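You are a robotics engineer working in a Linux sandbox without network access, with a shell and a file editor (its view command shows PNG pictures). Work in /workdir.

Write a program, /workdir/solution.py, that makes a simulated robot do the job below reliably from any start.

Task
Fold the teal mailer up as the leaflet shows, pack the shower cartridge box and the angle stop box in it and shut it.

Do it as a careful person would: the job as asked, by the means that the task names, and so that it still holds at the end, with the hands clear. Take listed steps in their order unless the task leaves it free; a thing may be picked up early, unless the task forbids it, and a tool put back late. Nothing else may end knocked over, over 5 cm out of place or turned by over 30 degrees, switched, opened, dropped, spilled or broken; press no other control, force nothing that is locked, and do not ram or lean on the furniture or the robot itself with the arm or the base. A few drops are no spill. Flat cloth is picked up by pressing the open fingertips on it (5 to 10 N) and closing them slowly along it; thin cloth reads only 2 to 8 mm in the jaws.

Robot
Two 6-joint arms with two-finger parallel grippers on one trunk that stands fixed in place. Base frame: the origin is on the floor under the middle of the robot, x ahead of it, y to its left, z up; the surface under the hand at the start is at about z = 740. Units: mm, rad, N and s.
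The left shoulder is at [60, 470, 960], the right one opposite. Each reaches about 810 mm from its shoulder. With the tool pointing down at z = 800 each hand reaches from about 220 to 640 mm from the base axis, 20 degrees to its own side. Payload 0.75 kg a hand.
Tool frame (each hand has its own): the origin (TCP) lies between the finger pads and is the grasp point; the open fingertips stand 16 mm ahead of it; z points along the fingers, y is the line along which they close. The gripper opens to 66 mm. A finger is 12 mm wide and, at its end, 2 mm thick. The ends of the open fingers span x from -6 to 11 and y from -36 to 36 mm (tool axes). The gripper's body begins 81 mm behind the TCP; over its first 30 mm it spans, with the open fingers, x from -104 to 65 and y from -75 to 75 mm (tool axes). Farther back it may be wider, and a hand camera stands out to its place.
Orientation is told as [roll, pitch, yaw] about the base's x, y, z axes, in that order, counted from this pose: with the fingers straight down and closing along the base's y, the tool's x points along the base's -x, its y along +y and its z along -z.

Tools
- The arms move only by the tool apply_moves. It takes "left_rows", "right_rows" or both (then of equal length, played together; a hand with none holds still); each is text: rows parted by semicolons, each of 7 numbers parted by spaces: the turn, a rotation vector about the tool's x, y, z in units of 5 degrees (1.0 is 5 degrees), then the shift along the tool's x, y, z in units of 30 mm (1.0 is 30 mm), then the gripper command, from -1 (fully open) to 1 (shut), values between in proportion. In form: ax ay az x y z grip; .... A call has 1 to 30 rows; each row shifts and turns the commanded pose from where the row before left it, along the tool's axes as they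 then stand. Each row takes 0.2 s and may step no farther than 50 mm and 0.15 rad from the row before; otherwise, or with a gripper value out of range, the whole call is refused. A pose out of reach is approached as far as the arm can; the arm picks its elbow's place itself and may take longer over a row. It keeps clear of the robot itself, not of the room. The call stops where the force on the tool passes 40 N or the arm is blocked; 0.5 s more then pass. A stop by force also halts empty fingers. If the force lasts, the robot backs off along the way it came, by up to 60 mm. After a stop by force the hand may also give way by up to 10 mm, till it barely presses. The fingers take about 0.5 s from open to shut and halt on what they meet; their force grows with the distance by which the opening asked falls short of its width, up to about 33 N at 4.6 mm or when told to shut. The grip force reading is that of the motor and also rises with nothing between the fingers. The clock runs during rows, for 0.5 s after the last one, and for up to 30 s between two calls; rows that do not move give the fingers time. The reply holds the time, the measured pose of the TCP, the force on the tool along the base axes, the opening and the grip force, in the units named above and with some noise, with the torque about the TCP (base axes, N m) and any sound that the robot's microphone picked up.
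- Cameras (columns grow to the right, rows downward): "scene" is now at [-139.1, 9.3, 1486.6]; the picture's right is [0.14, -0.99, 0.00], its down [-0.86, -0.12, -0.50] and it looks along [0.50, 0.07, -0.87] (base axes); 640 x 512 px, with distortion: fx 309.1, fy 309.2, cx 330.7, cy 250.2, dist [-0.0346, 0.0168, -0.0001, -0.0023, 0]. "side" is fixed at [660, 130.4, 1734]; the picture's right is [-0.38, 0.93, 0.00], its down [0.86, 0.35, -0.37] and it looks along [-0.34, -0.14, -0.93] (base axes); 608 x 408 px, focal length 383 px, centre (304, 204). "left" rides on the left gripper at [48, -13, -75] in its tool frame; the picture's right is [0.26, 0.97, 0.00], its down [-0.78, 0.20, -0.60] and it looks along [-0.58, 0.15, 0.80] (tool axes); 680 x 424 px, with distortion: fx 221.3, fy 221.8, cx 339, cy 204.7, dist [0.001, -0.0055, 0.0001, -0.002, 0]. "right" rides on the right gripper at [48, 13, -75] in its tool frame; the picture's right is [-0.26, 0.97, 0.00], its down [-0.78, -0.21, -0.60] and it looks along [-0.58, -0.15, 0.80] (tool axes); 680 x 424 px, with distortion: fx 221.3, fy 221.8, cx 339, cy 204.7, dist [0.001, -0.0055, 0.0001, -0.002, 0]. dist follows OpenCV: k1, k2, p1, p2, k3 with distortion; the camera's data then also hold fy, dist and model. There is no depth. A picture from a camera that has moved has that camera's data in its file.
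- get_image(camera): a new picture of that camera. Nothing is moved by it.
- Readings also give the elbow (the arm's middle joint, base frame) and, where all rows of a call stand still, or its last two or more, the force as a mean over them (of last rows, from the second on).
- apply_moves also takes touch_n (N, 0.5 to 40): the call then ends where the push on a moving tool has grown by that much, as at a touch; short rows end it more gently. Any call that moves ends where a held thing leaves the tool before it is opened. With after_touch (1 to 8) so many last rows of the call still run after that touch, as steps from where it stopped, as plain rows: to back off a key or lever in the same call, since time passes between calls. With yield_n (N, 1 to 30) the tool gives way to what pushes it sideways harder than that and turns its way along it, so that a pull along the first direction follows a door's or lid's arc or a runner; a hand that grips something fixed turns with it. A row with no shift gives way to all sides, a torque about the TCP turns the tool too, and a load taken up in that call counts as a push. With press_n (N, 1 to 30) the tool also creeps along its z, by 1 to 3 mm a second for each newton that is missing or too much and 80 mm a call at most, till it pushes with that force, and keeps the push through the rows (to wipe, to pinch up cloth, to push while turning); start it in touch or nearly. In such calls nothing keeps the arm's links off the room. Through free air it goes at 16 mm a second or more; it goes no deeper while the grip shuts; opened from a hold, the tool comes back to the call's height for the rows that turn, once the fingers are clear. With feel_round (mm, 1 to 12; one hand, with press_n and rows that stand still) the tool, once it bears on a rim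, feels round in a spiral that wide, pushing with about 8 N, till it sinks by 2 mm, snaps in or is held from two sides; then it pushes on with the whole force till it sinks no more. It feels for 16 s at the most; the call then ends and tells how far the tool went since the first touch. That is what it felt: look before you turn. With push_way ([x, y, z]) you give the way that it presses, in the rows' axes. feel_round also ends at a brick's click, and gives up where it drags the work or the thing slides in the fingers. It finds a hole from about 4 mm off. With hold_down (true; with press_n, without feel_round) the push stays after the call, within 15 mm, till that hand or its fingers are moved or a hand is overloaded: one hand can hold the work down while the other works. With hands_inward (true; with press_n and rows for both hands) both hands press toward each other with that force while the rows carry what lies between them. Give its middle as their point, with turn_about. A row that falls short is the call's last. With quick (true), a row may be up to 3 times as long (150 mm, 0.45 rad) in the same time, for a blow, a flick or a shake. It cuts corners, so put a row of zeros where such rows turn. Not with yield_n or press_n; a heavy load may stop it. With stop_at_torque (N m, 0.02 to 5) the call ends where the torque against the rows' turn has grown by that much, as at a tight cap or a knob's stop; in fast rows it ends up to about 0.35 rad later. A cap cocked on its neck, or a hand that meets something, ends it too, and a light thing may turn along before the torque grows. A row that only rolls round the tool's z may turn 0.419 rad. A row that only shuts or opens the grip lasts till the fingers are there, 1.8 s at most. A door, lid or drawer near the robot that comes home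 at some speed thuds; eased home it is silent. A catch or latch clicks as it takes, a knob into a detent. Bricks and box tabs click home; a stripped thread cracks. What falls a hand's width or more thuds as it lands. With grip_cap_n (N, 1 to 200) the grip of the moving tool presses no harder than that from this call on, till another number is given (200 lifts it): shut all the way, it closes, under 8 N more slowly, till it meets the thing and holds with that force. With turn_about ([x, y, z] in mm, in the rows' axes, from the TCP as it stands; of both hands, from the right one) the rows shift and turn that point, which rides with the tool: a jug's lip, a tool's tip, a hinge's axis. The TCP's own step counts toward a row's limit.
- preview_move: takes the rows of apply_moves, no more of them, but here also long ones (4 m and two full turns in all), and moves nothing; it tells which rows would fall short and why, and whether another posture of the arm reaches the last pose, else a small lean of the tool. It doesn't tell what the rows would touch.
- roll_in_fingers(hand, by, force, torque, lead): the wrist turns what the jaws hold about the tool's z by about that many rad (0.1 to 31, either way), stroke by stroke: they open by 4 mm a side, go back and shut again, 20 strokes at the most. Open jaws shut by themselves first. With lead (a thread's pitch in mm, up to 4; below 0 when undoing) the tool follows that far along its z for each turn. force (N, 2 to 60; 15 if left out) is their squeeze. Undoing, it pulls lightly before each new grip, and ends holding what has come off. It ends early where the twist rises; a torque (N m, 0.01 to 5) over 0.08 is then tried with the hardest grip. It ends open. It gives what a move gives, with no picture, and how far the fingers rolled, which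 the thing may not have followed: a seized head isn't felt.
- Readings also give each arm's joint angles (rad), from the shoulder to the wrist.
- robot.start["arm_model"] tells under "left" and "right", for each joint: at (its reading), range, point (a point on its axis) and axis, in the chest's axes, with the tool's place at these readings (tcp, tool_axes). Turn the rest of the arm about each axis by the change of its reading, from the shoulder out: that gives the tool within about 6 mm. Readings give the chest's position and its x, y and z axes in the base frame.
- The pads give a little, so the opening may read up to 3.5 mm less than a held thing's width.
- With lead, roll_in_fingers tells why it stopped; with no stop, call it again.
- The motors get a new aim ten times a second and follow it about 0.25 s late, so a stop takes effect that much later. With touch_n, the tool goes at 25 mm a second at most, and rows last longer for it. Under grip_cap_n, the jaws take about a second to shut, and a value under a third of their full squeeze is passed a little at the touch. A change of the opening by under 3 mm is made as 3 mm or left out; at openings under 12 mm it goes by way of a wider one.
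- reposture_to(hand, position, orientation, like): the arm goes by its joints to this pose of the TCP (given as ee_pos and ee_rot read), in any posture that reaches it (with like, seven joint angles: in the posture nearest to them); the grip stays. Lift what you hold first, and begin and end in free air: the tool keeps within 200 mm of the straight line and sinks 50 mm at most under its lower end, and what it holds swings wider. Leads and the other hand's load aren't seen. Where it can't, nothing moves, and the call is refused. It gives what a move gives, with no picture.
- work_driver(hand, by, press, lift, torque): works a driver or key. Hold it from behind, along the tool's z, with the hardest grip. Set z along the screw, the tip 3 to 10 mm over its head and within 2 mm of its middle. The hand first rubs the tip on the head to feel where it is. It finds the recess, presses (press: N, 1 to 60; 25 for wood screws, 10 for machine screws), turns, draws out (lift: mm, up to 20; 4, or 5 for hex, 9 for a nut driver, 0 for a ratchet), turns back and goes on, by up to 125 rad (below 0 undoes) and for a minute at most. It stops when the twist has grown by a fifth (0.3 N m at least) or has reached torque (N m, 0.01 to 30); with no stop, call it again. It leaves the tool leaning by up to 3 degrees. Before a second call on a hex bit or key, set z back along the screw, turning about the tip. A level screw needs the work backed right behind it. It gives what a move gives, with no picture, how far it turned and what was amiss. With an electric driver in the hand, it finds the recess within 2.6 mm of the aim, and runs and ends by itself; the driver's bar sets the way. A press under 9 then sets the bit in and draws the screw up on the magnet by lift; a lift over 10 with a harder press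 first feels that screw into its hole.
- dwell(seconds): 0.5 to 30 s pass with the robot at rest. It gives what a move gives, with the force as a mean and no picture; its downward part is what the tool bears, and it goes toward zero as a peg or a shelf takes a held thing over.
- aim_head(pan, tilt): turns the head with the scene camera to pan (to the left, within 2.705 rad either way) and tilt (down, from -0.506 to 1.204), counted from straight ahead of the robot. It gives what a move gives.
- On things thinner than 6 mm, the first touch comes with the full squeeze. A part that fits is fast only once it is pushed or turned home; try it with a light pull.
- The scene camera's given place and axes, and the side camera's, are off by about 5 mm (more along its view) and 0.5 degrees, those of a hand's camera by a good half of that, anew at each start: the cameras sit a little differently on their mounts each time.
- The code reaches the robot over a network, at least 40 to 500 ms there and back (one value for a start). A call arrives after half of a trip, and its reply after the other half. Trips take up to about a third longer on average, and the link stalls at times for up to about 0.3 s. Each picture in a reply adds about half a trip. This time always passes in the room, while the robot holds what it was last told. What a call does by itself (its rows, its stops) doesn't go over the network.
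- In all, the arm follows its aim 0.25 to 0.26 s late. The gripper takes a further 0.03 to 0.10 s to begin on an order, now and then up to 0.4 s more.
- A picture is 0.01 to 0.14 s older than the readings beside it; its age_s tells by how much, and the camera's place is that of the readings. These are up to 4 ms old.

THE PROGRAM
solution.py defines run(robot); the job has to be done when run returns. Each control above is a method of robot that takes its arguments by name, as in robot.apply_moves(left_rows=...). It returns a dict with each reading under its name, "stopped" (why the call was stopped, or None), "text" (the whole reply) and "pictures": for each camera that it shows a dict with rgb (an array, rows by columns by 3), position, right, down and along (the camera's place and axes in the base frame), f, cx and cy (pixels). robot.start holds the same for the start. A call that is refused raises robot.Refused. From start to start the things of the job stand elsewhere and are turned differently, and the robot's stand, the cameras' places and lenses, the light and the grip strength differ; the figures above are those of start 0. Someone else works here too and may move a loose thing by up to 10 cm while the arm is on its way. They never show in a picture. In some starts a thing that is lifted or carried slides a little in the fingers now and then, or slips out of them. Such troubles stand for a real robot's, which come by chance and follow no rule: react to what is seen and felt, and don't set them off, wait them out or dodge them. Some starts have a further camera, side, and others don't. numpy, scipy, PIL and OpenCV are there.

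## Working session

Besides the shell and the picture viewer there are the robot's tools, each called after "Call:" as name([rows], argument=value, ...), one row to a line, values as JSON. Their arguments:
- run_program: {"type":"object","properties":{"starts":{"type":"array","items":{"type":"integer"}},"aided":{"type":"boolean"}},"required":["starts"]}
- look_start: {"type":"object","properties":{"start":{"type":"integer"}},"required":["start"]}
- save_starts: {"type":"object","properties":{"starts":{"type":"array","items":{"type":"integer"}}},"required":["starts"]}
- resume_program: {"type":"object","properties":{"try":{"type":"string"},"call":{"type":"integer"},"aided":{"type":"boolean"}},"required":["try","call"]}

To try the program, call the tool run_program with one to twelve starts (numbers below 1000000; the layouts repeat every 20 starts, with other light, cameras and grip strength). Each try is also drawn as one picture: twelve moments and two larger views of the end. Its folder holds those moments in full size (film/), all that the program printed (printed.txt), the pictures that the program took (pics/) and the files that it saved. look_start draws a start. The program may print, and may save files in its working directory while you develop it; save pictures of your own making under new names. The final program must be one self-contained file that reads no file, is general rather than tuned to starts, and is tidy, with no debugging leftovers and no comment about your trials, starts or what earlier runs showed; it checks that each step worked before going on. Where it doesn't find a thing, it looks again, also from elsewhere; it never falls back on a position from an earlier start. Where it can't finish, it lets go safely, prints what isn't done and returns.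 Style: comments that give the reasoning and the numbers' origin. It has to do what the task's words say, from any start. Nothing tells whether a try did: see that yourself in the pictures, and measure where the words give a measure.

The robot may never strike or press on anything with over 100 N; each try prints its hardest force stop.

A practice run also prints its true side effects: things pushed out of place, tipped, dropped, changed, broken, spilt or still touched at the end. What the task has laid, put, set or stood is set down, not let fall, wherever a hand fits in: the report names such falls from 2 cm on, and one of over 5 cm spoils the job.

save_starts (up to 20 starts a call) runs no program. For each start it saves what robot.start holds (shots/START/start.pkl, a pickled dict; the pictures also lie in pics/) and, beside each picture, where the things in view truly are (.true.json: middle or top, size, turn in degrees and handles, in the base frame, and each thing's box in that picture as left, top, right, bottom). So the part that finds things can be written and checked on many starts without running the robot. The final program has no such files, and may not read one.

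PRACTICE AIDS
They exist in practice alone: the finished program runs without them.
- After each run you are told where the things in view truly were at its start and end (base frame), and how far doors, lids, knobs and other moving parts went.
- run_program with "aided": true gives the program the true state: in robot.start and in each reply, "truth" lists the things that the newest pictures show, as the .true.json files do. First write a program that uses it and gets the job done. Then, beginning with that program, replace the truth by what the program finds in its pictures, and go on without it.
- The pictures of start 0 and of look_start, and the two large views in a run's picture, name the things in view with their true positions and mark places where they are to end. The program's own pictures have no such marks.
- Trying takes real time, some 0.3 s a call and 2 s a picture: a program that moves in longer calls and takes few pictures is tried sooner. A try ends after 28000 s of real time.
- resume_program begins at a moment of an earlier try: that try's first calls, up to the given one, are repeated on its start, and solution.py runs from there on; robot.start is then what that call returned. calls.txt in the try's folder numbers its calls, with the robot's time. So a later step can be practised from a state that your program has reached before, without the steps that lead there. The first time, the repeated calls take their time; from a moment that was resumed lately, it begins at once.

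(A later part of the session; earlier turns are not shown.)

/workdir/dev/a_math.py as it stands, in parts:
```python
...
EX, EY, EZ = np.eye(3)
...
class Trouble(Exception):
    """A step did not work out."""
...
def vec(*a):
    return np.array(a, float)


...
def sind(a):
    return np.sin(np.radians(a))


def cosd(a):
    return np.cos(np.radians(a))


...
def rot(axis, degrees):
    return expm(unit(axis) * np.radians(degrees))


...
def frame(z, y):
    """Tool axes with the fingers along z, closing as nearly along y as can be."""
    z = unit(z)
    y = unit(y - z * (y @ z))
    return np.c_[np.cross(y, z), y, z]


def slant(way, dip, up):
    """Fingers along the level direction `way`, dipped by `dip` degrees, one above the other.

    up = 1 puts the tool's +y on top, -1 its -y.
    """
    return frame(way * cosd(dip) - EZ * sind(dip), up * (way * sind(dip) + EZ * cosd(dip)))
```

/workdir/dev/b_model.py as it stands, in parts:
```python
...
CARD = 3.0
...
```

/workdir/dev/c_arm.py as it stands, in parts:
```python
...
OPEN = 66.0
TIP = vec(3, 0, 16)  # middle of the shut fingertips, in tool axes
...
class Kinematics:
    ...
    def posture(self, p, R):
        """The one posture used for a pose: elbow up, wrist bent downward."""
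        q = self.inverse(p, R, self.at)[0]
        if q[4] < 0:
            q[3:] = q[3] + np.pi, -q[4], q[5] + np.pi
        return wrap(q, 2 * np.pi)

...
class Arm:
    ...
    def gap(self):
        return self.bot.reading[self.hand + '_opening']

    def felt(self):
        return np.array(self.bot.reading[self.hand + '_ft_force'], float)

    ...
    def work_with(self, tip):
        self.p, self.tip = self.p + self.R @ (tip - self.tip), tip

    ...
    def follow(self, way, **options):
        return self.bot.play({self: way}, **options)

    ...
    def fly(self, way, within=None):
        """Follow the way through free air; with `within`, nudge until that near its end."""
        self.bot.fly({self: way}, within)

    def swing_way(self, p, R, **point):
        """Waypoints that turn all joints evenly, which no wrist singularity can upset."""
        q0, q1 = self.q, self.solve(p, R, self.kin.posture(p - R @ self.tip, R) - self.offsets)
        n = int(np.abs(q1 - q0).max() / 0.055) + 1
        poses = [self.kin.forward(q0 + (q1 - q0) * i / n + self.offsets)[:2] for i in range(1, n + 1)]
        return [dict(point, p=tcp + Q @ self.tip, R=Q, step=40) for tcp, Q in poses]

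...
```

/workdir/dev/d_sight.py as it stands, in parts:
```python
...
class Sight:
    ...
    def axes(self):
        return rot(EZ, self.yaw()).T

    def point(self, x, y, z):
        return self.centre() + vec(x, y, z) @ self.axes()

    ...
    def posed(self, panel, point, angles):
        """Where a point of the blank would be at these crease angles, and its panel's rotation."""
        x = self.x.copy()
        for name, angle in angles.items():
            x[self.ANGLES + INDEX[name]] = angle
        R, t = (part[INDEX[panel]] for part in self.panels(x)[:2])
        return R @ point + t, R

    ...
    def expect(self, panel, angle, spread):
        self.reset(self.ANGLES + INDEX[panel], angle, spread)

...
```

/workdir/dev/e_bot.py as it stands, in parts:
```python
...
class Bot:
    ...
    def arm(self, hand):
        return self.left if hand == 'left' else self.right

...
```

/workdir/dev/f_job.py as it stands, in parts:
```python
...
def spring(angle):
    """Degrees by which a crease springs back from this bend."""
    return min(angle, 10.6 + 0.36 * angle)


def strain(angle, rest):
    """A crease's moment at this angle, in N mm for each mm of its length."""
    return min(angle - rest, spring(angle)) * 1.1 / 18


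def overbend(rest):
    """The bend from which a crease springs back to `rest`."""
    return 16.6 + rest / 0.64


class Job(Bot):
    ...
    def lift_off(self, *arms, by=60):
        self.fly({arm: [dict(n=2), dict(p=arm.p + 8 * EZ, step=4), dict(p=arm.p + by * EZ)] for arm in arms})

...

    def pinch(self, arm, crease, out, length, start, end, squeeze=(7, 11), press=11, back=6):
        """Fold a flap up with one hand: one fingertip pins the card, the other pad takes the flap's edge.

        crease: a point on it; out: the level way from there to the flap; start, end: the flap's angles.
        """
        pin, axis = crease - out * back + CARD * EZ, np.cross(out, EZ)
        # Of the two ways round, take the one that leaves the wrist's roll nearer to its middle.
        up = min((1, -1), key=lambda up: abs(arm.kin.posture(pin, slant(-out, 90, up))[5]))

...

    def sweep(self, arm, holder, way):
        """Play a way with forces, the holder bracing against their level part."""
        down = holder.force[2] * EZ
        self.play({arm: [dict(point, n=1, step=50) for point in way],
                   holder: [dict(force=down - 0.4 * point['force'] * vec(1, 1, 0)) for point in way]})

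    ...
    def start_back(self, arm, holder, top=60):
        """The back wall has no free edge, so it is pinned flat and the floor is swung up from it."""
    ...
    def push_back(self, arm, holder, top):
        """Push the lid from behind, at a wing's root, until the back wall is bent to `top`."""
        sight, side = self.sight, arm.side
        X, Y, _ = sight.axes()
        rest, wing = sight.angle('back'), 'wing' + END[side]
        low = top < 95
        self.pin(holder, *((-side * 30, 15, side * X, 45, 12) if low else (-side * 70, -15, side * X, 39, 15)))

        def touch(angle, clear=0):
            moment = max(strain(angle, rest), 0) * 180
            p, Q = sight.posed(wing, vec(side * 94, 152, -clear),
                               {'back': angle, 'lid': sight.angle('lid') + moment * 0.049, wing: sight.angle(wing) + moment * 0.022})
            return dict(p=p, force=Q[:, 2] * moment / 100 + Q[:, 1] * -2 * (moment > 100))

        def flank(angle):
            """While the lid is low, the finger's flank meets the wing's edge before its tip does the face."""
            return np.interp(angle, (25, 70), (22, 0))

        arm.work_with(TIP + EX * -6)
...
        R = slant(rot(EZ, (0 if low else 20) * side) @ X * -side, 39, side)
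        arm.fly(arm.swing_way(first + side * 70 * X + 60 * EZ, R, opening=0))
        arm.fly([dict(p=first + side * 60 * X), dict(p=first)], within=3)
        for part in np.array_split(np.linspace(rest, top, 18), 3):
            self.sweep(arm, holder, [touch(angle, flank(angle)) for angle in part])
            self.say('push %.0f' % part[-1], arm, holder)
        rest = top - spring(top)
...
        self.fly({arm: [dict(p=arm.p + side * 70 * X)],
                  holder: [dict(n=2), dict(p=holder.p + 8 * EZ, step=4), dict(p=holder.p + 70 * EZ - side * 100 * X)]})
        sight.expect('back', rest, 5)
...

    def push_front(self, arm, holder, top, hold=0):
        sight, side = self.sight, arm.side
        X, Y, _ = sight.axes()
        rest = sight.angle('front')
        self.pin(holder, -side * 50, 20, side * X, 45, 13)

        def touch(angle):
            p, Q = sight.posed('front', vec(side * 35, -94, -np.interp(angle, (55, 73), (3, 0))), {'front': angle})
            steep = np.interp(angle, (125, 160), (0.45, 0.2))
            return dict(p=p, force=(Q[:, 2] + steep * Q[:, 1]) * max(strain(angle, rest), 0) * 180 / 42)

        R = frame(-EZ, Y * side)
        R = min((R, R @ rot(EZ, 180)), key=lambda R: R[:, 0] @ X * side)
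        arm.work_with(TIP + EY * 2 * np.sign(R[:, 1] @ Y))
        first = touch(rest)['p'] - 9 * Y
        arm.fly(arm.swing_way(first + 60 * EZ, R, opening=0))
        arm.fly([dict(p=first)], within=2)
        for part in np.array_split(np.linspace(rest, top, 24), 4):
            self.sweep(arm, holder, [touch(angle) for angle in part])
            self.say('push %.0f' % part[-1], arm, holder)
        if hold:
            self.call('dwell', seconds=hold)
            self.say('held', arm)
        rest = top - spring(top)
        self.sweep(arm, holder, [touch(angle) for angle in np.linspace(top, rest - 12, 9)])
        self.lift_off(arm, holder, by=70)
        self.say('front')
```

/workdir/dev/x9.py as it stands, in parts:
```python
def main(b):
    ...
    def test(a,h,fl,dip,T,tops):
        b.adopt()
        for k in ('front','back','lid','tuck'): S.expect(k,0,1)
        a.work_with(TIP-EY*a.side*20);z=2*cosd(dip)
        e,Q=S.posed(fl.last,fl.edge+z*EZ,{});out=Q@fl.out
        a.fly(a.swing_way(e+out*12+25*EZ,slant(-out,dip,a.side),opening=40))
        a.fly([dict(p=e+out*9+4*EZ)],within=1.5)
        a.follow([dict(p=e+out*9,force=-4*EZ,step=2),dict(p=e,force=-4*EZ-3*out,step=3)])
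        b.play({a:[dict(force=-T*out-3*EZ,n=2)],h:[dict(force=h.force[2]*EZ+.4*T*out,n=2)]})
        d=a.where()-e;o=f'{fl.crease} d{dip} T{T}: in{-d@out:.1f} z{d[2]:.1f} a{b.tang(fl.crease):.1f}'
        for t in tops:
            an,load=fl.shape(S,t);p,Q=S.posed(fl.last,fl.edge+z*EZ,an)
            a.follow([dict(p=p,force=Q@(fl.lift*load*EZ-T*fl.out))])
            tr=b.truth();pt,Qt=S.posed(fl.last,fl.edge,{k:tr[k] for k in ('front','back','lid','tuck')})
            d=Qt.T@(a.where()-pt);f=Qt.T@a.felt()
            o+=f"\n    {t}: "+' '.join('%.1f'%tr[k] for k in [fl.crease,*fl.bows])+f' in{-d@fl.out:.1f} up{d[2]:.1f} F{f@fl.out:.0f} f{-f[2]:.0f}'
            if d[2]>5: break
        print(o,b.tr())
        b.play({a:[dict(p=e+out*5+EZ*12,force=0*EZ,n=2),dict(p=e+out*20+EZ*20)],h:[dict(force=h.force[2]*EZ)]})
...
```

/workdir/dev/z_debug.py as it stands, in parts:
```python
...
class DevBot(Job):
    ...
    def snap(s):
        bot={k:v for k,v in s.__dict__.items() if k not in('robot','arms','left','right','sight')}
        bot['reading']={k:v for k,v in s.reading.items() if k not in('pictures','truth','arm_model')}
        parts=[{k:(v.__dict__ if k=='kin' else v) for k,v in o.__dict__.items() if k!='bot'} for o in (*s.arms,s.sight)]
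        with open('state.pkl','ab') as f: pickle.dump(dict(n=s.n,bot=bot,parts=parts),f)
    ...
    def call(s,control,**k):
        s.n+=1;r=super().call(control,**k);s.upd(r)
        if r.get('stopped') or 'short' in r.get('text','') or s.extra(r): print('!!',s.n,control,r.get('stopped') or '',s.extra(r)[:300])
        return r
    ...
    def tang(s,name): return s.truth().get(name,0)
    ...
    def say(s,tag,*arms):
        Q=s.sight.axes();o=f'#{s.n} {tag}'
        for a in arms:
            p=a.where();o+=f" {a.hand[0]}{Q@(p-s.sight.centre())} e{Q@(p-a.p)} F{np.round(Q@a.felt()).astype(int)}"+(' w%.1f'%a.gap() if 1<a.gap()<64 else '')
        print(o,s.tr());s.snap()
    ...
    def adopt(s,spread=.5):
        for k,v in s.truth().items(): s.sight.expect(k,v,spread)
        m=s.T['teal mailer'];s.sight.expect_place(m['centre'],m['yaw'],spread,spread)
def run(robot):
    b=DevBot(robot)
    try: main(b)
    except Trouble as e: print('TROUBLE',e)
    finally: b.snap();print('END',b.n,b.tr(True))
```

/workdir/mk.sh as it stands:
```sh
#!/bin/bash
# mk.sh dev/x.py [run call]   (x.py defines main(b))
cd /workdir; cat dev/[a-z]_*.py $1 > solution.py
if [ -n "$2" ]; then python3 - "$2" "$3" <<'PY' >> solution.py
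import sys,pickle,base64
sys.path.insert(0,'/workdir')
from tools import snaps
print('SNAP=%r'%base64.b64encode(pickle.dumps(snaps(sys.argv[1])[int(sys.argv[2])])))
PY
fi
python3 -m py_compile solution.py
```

View /workdir/pics/s.png

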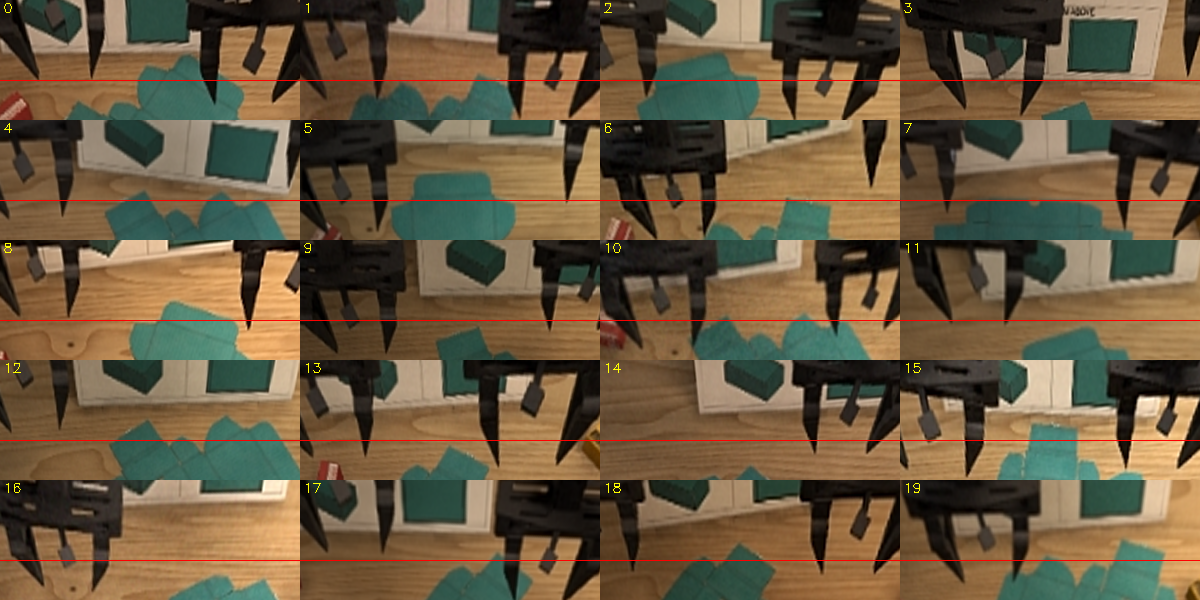

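```bash
cd /workdir; python3 - <<'E'
s=open('dev/f_job.py').read()
s=s.replace("    return min(angle - rest, spring(angle)) * 1.1 / 18\n","    return 1.15 * np.clip((angle - rest) / spring(overbend(rest)), 0, 1)\n")
i=s.index('    def pinch(self');j=s.index('    def sweep')
s=s[:i]+'''    def pinch(self, arm, crease, out, length, start, end, squeeze=(7, 10), press=11):
        """Fold a flap up with one hand: one fingertip pins the card, the other pad takes the flap's edge.

        crease: a point on it; out: the level way from there to the flap; start, end: the flap's angles.
        """
        back = 6
        pin, axis = crease - out * back + CARD * EZ, np.cross(out, EZ)
        # Of the two ways round, take the one that leaves the wrist's roll nearer to its middle.
        up = min((1, -1), key=lambda up: abs(arm.kin.posture(pin, slant(-out, 90, up))[5]))
        along = max(length * sind(start) - 0.3, 0)

        def grasp(angle):
            x, z = back + length * cosd(angle) + 1.5 * sind(angle), length * sind(angle) - 1.5 * cosd(angle) - 1.2
            tilt = np.degrees(np.arctan2(z, x) - np.arcsin(along / np.hypot(x, z)))
            return rot(axis, tilt) @ slant(-out, 90, up), np.sqrt(x * x + z * z - along ** 2) - 0.1 * along

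        def pose(R, width):
            return dict(p=pin - R[:, 1] * up * (width - span) / 2, R=R)

        R, span = grasp(start)
        arm.work_with(TIP + EY * up * span / 2)
        wide = min(span + 8, OPEN)
        over = pose(R, wide)['p']
        arm.fly(arm.swing_way(over + (25 + along) * EZ, R, opening=wide))
        arm.fly([dict(p=over + 5 * EZ)], within=1.2)
        arm.follow([dict(p=over, force=-2 * EZ, step=3), dict(force=-press * EZ, n=2)])
        self.S['w'] = span
        arm.follow([dict(p=pin, opening=span - 11, n=5)], grip_cap_n=squeeze[0])
        o = f'pinch w{arm.gap():.1f}/{span:.1f} F{arm.felt()[2]:.0f} |'
        for i, angle in enumerate(np.linspace(start, end, 2 + int((end - start) / 11))[1:]):
            R, width = grasp(angle)
            self.S['w'] = width
            arm.follow([dict(pose(R, width), opening=width - 12, n=2)], grip_cap_n=squeeze[i > 0])
            o += f' {angle:.0f}:{self.tang(self.S["panel"]):.0f} w{arm.gap() - width:.0f} g{self.reading[arm.hand + "_finger_force"]:.0f}'
            if arm.gap() < width - 9:
                break
        self.S['w'] = 0
        # Take the weight off first: a finger that opens while it presses digs into the card.
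        wide = min(arm.gap() + 12, OPEN)
        clear = pose(R, wide)['p'] + 5 * EZ
        arm.follow([dict(force=0 * EZ, opening=arm.gap(), n=2), dict(p=arm.p + 5 * EZ, n=2), dict(p=clear, opening=wide, n=2)])
        arm.fly([dict(p=arm.p + 55 * EZ)])
        self.say(o)

'''+s[j:]
i=s.index('    def push_front(self')
s=s[:i]+'''    def push_front(self, arm, holder, top):
        sight, side = self.sight, arm.side
        X, Y, _ = sight.axes()
        rest = sight.angle('front')
        self.pin(holder, -side * 50, 20, side * X, 45, 11)

        def touch(angle):
            edge, Q = sight.posed('front', vec(side * 35, -102, 0), {'front': angle})
            slope = max(angle, 84)
            steep = np.interp(angle, (30, 60), (0.8, 0.3))
            return dict(p=edge - 9 * (EZ * sind(slope) - Y * cosd(slope)),
                        force=(Q[:, 2] + steep * Q[:, 1]) * strain(angle, rest) * 180 / 45)

        R = frame(-EZ, Y * side)
        R = min((R, R @ rot(EZ, 180)), key=lambda R: -R[:, 0] @ X * side)
        arm.work_with(TIP - EY * 20 * np.sign(R[:, 1] @ Y))
        first = touch(rest)['p'] - 8 * Y
        arm.fly(arm.swing_way(first + 60 * EZ, R, opening=40 + 20 * (rest < 45)))
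        arm.fly([dict(p=first, opening=40)], within=2)
        for part in np.array_split(np.linspace(rest, top, 24), 3):
            self.sweep(arm, holder, [touch(angle) for angle in part])
            self.say('push %.0f' % part[-1], arm, holder)
        rest = top - spring(top)
        self.sweep(arm, holder, [dict(touch(angle), force=0 * EZ) for angle in np.linspace(top, rest - 10, 9)])
        self.lift_off(arm, holder, by=70)
        sight.expect('front', rest, 5)
        self.say('front')
'''
s=s.replace("opening=40 + 20 * (rest < 45)","opening=40").replace("dict(p=first, opening=40)","dict(p=first)")
s=s.replace("(-side * 70, -15, side * X, 39, 15)","(-side * 98, -25, side * X, 39, 12)")
s=s.replace("moment = max(strain(angle, rest), 0) * 180","moment = strain(angle, rest) * 180")
open('dev/f_job.py','w').write(s)
s=open('dev/z_debug.py').read()
s=s.replace("def run(robot):","""    def sync(s,tol=14,**want):
        want={k.replace('_',' '):v for k,v in want.items()}
        if 'DRY' in globals():
            for k,v in want.items(): s.sight.expect(k,v,1)
            return
        s.snap();s.call('get_image',camera='scene');s.adopt();s.say('sync')
        if s.T['teal mailer']['tilt']>4 or any(abs(s.tang(k)-v)>tol for k,v in want.items()): raise Trouble('off %s'%want)
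def run(robot):""")
open('dev/z_debug.py','w').write(s)
E
cat > dev/x15.py <<'E'
def main(b):
    S=b.sight;L,R=b.arms
    b.S['verbose']=0;b.S['panel']='front'
    b.sync()
    for k in range(4):
        a=S.angle('front')
        if a>20: break
        b.pinch(R,S.point(62,-51.5,0),-S.axes()[1],50.5,max(a,0),27 if a<4 else 60)
        b.sync(tol=30,front=(6,27)[k>0])
    b.push_front(R,L,133);b.sync(front=78)
    b.start_back(R,L);b.sync(back=28)
    b.push_back(R,L,88);b.sync(back=46)
    b.push_back(R,L,133);b.sync(back=78)
E
./mk.sh dev/x15.py 027 48 && python3 dry.py 5
```

```text
dry ok ['END 109 M=(347 -19 742 y-90 t0)']   ** CLOSE 83 ['start_back:821', 'hold_front:812'] {'right wrist': 10}
   ** CLOSE 84 ['start_back:821', 'hold_front:813'] {'right wrist': 10}
   ** CLOSE 87 ['main:986', 'start_back:833'] {'left finger in flight back': 11}
   ** CLOSE 88 ['main:986', 'start_back:834'] {'right wrist': 10, 'right finger in flight front': 8}
   ** CLOSE 89 ['main:986', 'start_back:835'] {'right wrist': 10}
   ** CLOSE 94 ['main:987', 'push_back:861'] {'right finger in flight wing right': 9}
   ** CLOSE 99 ['main:987', 'push_back:867'] {'right finger in flight wing right': 10}
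   ** CLOSE 104 ['main:988', 'push_back:861'] {'right leaflet': 8}
   ** CLOSE 109 ['main:988', 'push_back:867'] {'left finger in flight outer left': 11}
```

```bash
cd /workdir && ls dev && cat dev/f_job.py && cat dev/x15.py
```

```text
a_math.py
b_model.py
c_arm.py
d_sight.py
e_bot.py
f_job.py
lib.py
vis.py
x1.py
x10.py
x11.py
x12.py
x13.py
x14.py
x15.py
x16.py
x2.py
x3.py
x4.py
x5.py
x6.py
x7.py
x8.py
x9.py
z_debug.py

# ------------------------------------------------------------------ the job
HUB = vec(0, 45, 0)  # the flat blank fits in a circle of 218 mm about this point of it
# Pairs of spots on small outer flaps, opposite each other.
FAR_SPOTS = [((-182, 0), (182, 0)), ((0, 230), (0, -85)), ((-116, -76), (100, 160)), ((116, -76), (-100, 160))]
TURNING_SPOT = vec(378, -40, TABLE)  # that circle clears the leaflet and both boxes here


def spring(angle):
    """Degrees by which a crease springs back from this bend."""
    return min(angle, 10.6 + 0.36 * angle)


def strain(angle, rest):
    """A crease's moment at this angle, in N mm for each mm of its length."""
    return 1.15 * np.clip((angle - rest) / spring(overbend(rest)), 0, 1)


def overbend(rest):
    """The bend from which a crease springs back to `rest`."""
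    return 16.6 + rest / 0.64


class Job(Bot):
    def park(self, *arms):
        self.fly({arm: arm.swing_way(vec(330, -arm.side * 330, 960), slant(EY * arm.side, 80, arm.side), opening=OPEN)
                  for arm in arms})

    def calibrate(self):
        """Show each hand camera the flat blank from several sides, to learn the arm's errors."""
        middle = self.sight.point(0, 45, 0)
        spot = vec(np.clip(middle[0] - 50, 310, 390), np.clip(middle[1], -70, 70), TABLE)
        for arm in self.arms:
            s, seen = arm.side, 0
            arm.work_with(TIP)
            # out to the side, forward, height, turn of the heading, dip, roll about the fingers
            for out, ahead, height, turn, dip, roll in (
                    (90, -10, 150, 0, 85, 0), (60, 0, 80, -45, 80, -30), (60, 20, 70, 0, 55, -60),
                    (110, 0, 70, 0, 40, 0), (50, 30, 60, 20, 45, 0), (30, 10, 60, 10, 65, 50),
                    (80, 0, 70, -10, 75, 85), (60, -20, 120, 0, 70, 10)):
                R = slant(heading(s * (90 + turn)), dip, s) @ rot(EZ, s * roll)
                try:
                    arm.fly(arm.swing_way(spot + vec(ahead, -s * out, height), R))
                except OutOfReach:
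                    continue
                seen += self.sight.look(arm.hand, tries=12, share=0.65)
            self.park(arm)
            if seen < 4:
                raise Trouble(f'the {arm.hand} camera does not make out the blank')

    def touch_down(self, spots, push):
        """Set shut fingertips on the card; spots gives each arm its place and tool axes."""
        for arm in spots:
            arm.work_with(TIP - EY * arm.side * 2)
        self.fly({arm: arm.swing_way(p + 60 * EZ, R, opening=0) for arm, (p, R) in spots.items()})
        self.fly({arm: [dict(p=p + 7 * EZ)] for arm, (p, _) in spots.items()}, within=2)
        self.play({arm: [dict(p=p, force=-2 * EZ, step=4), dict(force=-push * EZ, n=2)] for arm, (p, _) in spots.items()})

    def lift_off(self, *arms, by=60):
        self.fly({arm: [dict(n=2), dict(p=arm.p + 8 * EZ, step=4), dict(p=arm.p + by * EZ)] for arm in arms})

    def drag_blank(self, place, yaw):
        """Slide and turn the flat blank under the fingertips, which grip it better than the table does."""
        sight = self.sight
        goal = place + rot(EZ, yaw) @ HUB
        for _ in range(4):
            hub, left = sight.point(*HUB), wrap(yaw - sight.yaw())
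            if abs(left) < 5 and np.linalg.norm(hub - goal) < 12:
                return
            shift = (goal if abs(left) <= 60 else TURNING_SPOT) - hub
            # One finger only shifts the blank; it takes two, far apart, to turn it.
            if np.linalg.norm(shift) > 60 or abs(left) < 5:
                turn, spots = 0, {self.left if hub[1] > goal[1] else self.right: hub + CARD * EZ}
            else:
                turn = np.clip(left, -60, 60)
                pairs = [[sight.point(*spot, CARD) for spot in pair[::way]] for pair in FAR_SPOTS for way in (1, -1)]
                spots = dict(zip(self.arms, max(pairs, key=lambda p: unit(p[0] - p[1]) @ heading(90 - turn / 2))))

            def carried(p, t):
                return hub + shift * t + rot(EZ, turn * t) @ (p - hub)

            self.touch_down({arm: (p, slant(EY * arm.side, 60, arm.side)) for arm, p in spots.items()}, 5)
            steps = np.linspace(0, 1, 2 + int(max(np.linalg.norm(shift) / 6, abs(turn) / 2)))
            self.play({arm: [dict(p=carried(p, t), force=-5 * EZ + 3 * unit(carried(p, t + 0.01) - carried(p, t)))
                             for t in steps[1:]] for arm, p in spots.items()})
            self.say('drag', *spots)
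            self.lift_off(*spots)
            sight.expect_place(carried(sight.centre(), 0.9), sight.yaw() + turn * 0.9, 12, 6)
            if not sight.look('scene', *(arm.hand for arm in spots), tries=8):
                self.park(*self.arms)
                sight.find_blank()
        raise Trouble('the blank does not follow the fingers')

    def pin(self, arm, x, y, way, dip, push):
        self.touch_down({arm: (self.sight.point(x, y, CARD), slant(way, dip, arm.side))}, push)

    def pinch(self, arm, crease, out, length, start, end, squeeze=(7, 10), press=11):
        """Fold a flap up with one hand: one fingertip pins the card, the other pad takes the flap's edge.

        crease: a point on it; out: the level way from there to the flap; start, end: the flap's angles.
        """
        back = 6
        pin, axis = crease - out * back + CARD * EZ, np.cross(out, EZ)
        # Of the two ways round, take the one that leaves the wrist's roll nearer to its middle.
        up = min((1, -1), key=lambda up: abs(arm.kin.posture(pin, slant(-out, 90, up))[5]))
        along = max(length * sind(start) - 0.3, 0)

        def grasp(angle):
            x, z = back + length * cosd(angle) + 1.5 * sind(angle), length * sind(angle) - 1.5 * cosd(angle) - 1.2
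            tilt = np.degrees(np.arctan2(z, x) - np.arcsin(along / np.hypot(x, z)))
            return rot(axis, tilt) @ slant(-out, 90, up), np.sqrt(x * x + z * z - along ** 2) - 0.1 * along

        def pose(R, width):
            return dict(p=pin - R[:, 1] * up * (width - span) / 2, R=R)

        R, span = grasp(start)
        arm.work_with(TIP + EY * up * span / 2)
        wide = min(span + 8, OPEN)
        over = pose(R, wide)['p']
        arm.fly(arm.swing_way(over + (25 + along) * EZ, R, opening=wide))
        arm.fly([dict(p=over + 5 * EZ)], within=1.2)
        arm.follow([dict(p=over, force=-2 * EZ, step=3), dict(force=-press * EZ, n=2)])
        self.S['w'] = span
        arm.follow([dict(p=pin, opening=span - 11, n=5)], grip_cap_n=squeeze[0])
        o = f'pinch w{arm.gap():.1f}/{span:.1f} F{arm.felt()[2]:.0f} |'
        for i, angle in enumerate(np.linspace(start, end, 2 + int((end - start) / 11))[1:]):
            R, width = grasp(angle)
            self.S['w'] = width
            arm.follow([dict(pose(R, width), opening=width - 12, n=2)], grip_cap_n=squeeze[i > 0])
            o += f' {angle:.0f}:{self.tang(self.S["panel"]):.0f} w{arm.gap() - width:.0f} g{self.reading[arm.hand + "_finger_force"]:.0f}'
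            if arm.gap() < width - 9:
                break
        self.S['w'] = 0
        # Take the weight off first: a finger that opens while it presses digs into the card.
        wide = min(arm.gap() + 12, OPEN)
        clear = pose(R, wide)['p'] + 5 * EZ
        arm.follow([dict(force=0 * EZ, opening=arm.gap(), n=2), dict(p=arm.p + 5 * EZ, n=2), dict(p=clear, opening=wide, n=2)])
        arm.fly([dict(p=arm.p + 55 * EZ)])
        self.say(o)

    def sweep(self, arm, holder, way):
        """Play a way with forces, the holder bracing against their level part."""
        down = holder.force[2] * EZ
        self.play({arm: [dict(point, n=1, step=50) for point in way],
                   holder: [dict(force=down - 0.4 * point['force'] * vec(1, 1, 0)) for point in way]})

    def hold_front(self, arm, x, lean=25):
        """Grip the upright front wall by its faces; returns the grip's place and axes."""
        sight = self.sight
        p, Q = sight.posed('front', vec(x, -80, CARD / 2), {})
        down = rot(Q[:, 2], lean * arm.side) @ Q[:, 1]
        R = min((frame(down, Q[:, 2] * s) for s in (1, -1)), key=lambda R: abs(arm.kin.posture(p, R)[5]))
        arm.work_with(TIP)
        arm.fly(arm.swing_way(p - 55 * down, R, opening=30))
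        arm.fly([dict(p=p)], within=2)
        arm.follow([dict(opening=0, n=4)], grip_cap_n=200)
        return p, R

    def start_back(self, arm, holder, top=60):
        """The back wall has no free edge, so it is pinned flat and the floor is swung up from it."""
        sight, side = self.sight, arm.side
        X, Y, _ = sight.axes()
        self.pin(holder, -side * 35, 62, rot(EZ, -30 * side) @ X * side, 50, 12)
        p, R = self.hold_front(arm, side * 40)
        crease = sight.point(0, 51.5, CARD / 2)

        def swung(angle):
            Q = rot(X, -angle)
            return dict(p=crease + Q @ (p - crease), R=rot(X, -0.8 * angle) @ R,
                        force=Q @ EZ * strain(angle, 0) * 180 / 103)

        arm.follow([swung(angle) for angle in np.linspace(0, top, 13)[1:]])
        self.say('swung', arm, holder)
        rest = top - spring(top)
        arm.follow([dict(swung(angle), force=0 * EZ) for angle in np.linspace(top, rest, 6)[1:]])
        holder.fly([dict(n=2), dict(p=holder.p + 8 * EZ, step=4), dict(p=holder.p + 110 * EZ - side * 110 * X)])
        arm.fly([dict(swung(angle), force=0 * EZ) for angle in np.linspace(rest, 0, 6)[1:]])
        arm.fly([dict(opening=30, n=3), dict(p=p - 60 * R[:, 2])])
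        sight.expect('back', rest, 5)
        self.say('back started')

    def push_back(self, arm, holder, top):
        """Push the lid from behind, at a wing's root, until the back wall is bent to `top`."""
        sight, side = self.sight, arm.side
        X, Y, _ = sight.axes()
        rest, wing = sight.angle('back'), 'wing' + END[side]
        low = top < 95
        self.pin(holder, *((-side * 30, 15, side * X, 45, 12) if low else (-side * 98, -25, side * X, 39, 12)))

        def touch(angle, clear=0):
            moment = strain(angle, rest) * 180
            p, Q = sight.posed(wing, vec(side * 94, 152, -clear),
                               {'back': angle, 'lid': sight.angle('lid') + moment * 0.049, wing: sight.angle(wing) + moment * 0.022})
            return dict(p=p, force=Q[:, 2] * moment / 100 + Q[:, 1] * -2 * (moment > 100))

        def flank(angle):
            """While the lid is low, the finger's flank meets the wing's edge before its tip does the face."""
            return np.interp(angle, (25, 70), (22, 0))

        arm.work_with(TIP + EX * -6)
        first = touch(rest, flank(rest) + 25)['p']
        R = slant(rot(EZ, (0 if low else 20) * side) @ X * -side, 39, side)
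        arm.fly(arm.swing_way(first + side * 70 * X + 60 * EZ, R, opening=0))
        arm.fly([dict(p=first + side * 60 * X), dict(p=first)], within=3)
        for part in np.array_split(np.linspace(rest, top, 18), 3):
            self.sweep(arm, holder, [touch(angle, flank(angle)) for angle in part])
            self.say('push %.0f' % part[-1], arm, holder)
        rest = top - spring(top)
        self.sweep(arm, holder, [touch(angle, flank(angle)) for angle in np.linspace(top, rest - 15, 7)])
        self.fly({arm: [dict(p=arm.p + side * 70 * X)],
                  holder: [dict(n=2), dict(p=holder.p + 8 * EZ, step=4), dict(p=holder.p + 70 * EZ - side * 100 * X)]})
        sight.expect('back', rest, 5)
        self.say('back')

    def push_front(self, arm, holder, top):
        sight, side = self.sight, arm.side
        X, Y, _ = sight.axes()
        rest = sight.angle('front')
        self.pin(holder, -side * 50, 20, side * X, 45, 11)

        def touch(angle):
            edge, Q = sight.posed('front', vec(side * 35, -102, 0), {'front': angle})
            slope = max(angle, 84)
            steep = np.interp(angle, (30, 60), (0.8, 0.3))
            return dict(p=edge - 9 * (EZ * sind(slope) - Y * cosd(slope)),
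                        force=(Q[:, 2] + steep * Q[:, 1]) * strain(angle, rest) * 180 / 45)

        R = frame(-EZ, Y * side)
        R = min((R, R @ rot(EZ, 180)), key=lambda R: -R[:, 0] @ X * side)
        arm.work_with(TIP - EY * 20 * np.sign(R[:, 1] @ Y))
        first = touch(rest)['p'] - 8 * Y
        arm.fly(arm.swing_way(first + 60 * EZ, R, opening=40))
        arm.fly([dict(p=first)], within=2)
        for part in np.array_split(np.linspace(rest, top, 24), 3):
            self.sweep(arm, holder, [touch(angle) for angle in part])
            self.say('push %.0f' % part[-1], arm, holder)
        rest = top - spring(top)
        self.sweep(arm, holder, [dict(touch(angle), force=0 * EZ) for angle in np.linspace(top, rest - 10, 9)])
        self.lift_off(arm, holder, by=70)
        sight.expect('front', rest, 5)
        self.say('front')
def main(b):
    S=b.sight;L,R=b.arms
    b.S['verbose']=0;b.S['panel']='front'
    b.sync()
    for k in range(4):
        a=S.angle('front')
        if a>20: break
        b.pinch(R,S.point(62,-51.5,0),-S.axes()[1],50.5,max(a,0),27 if a<4 else 60)
        b.sync(tol=30,front=(6,27)[k>0])
    b.push_front(R,L,133);b.sync(front=78)
    b.start_back(R,L);b.sync(back=28)
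    b.push_back(R,L,88);b.sync(back=46)
    b.push_back(R,L,133);b.sync(back=78)
```

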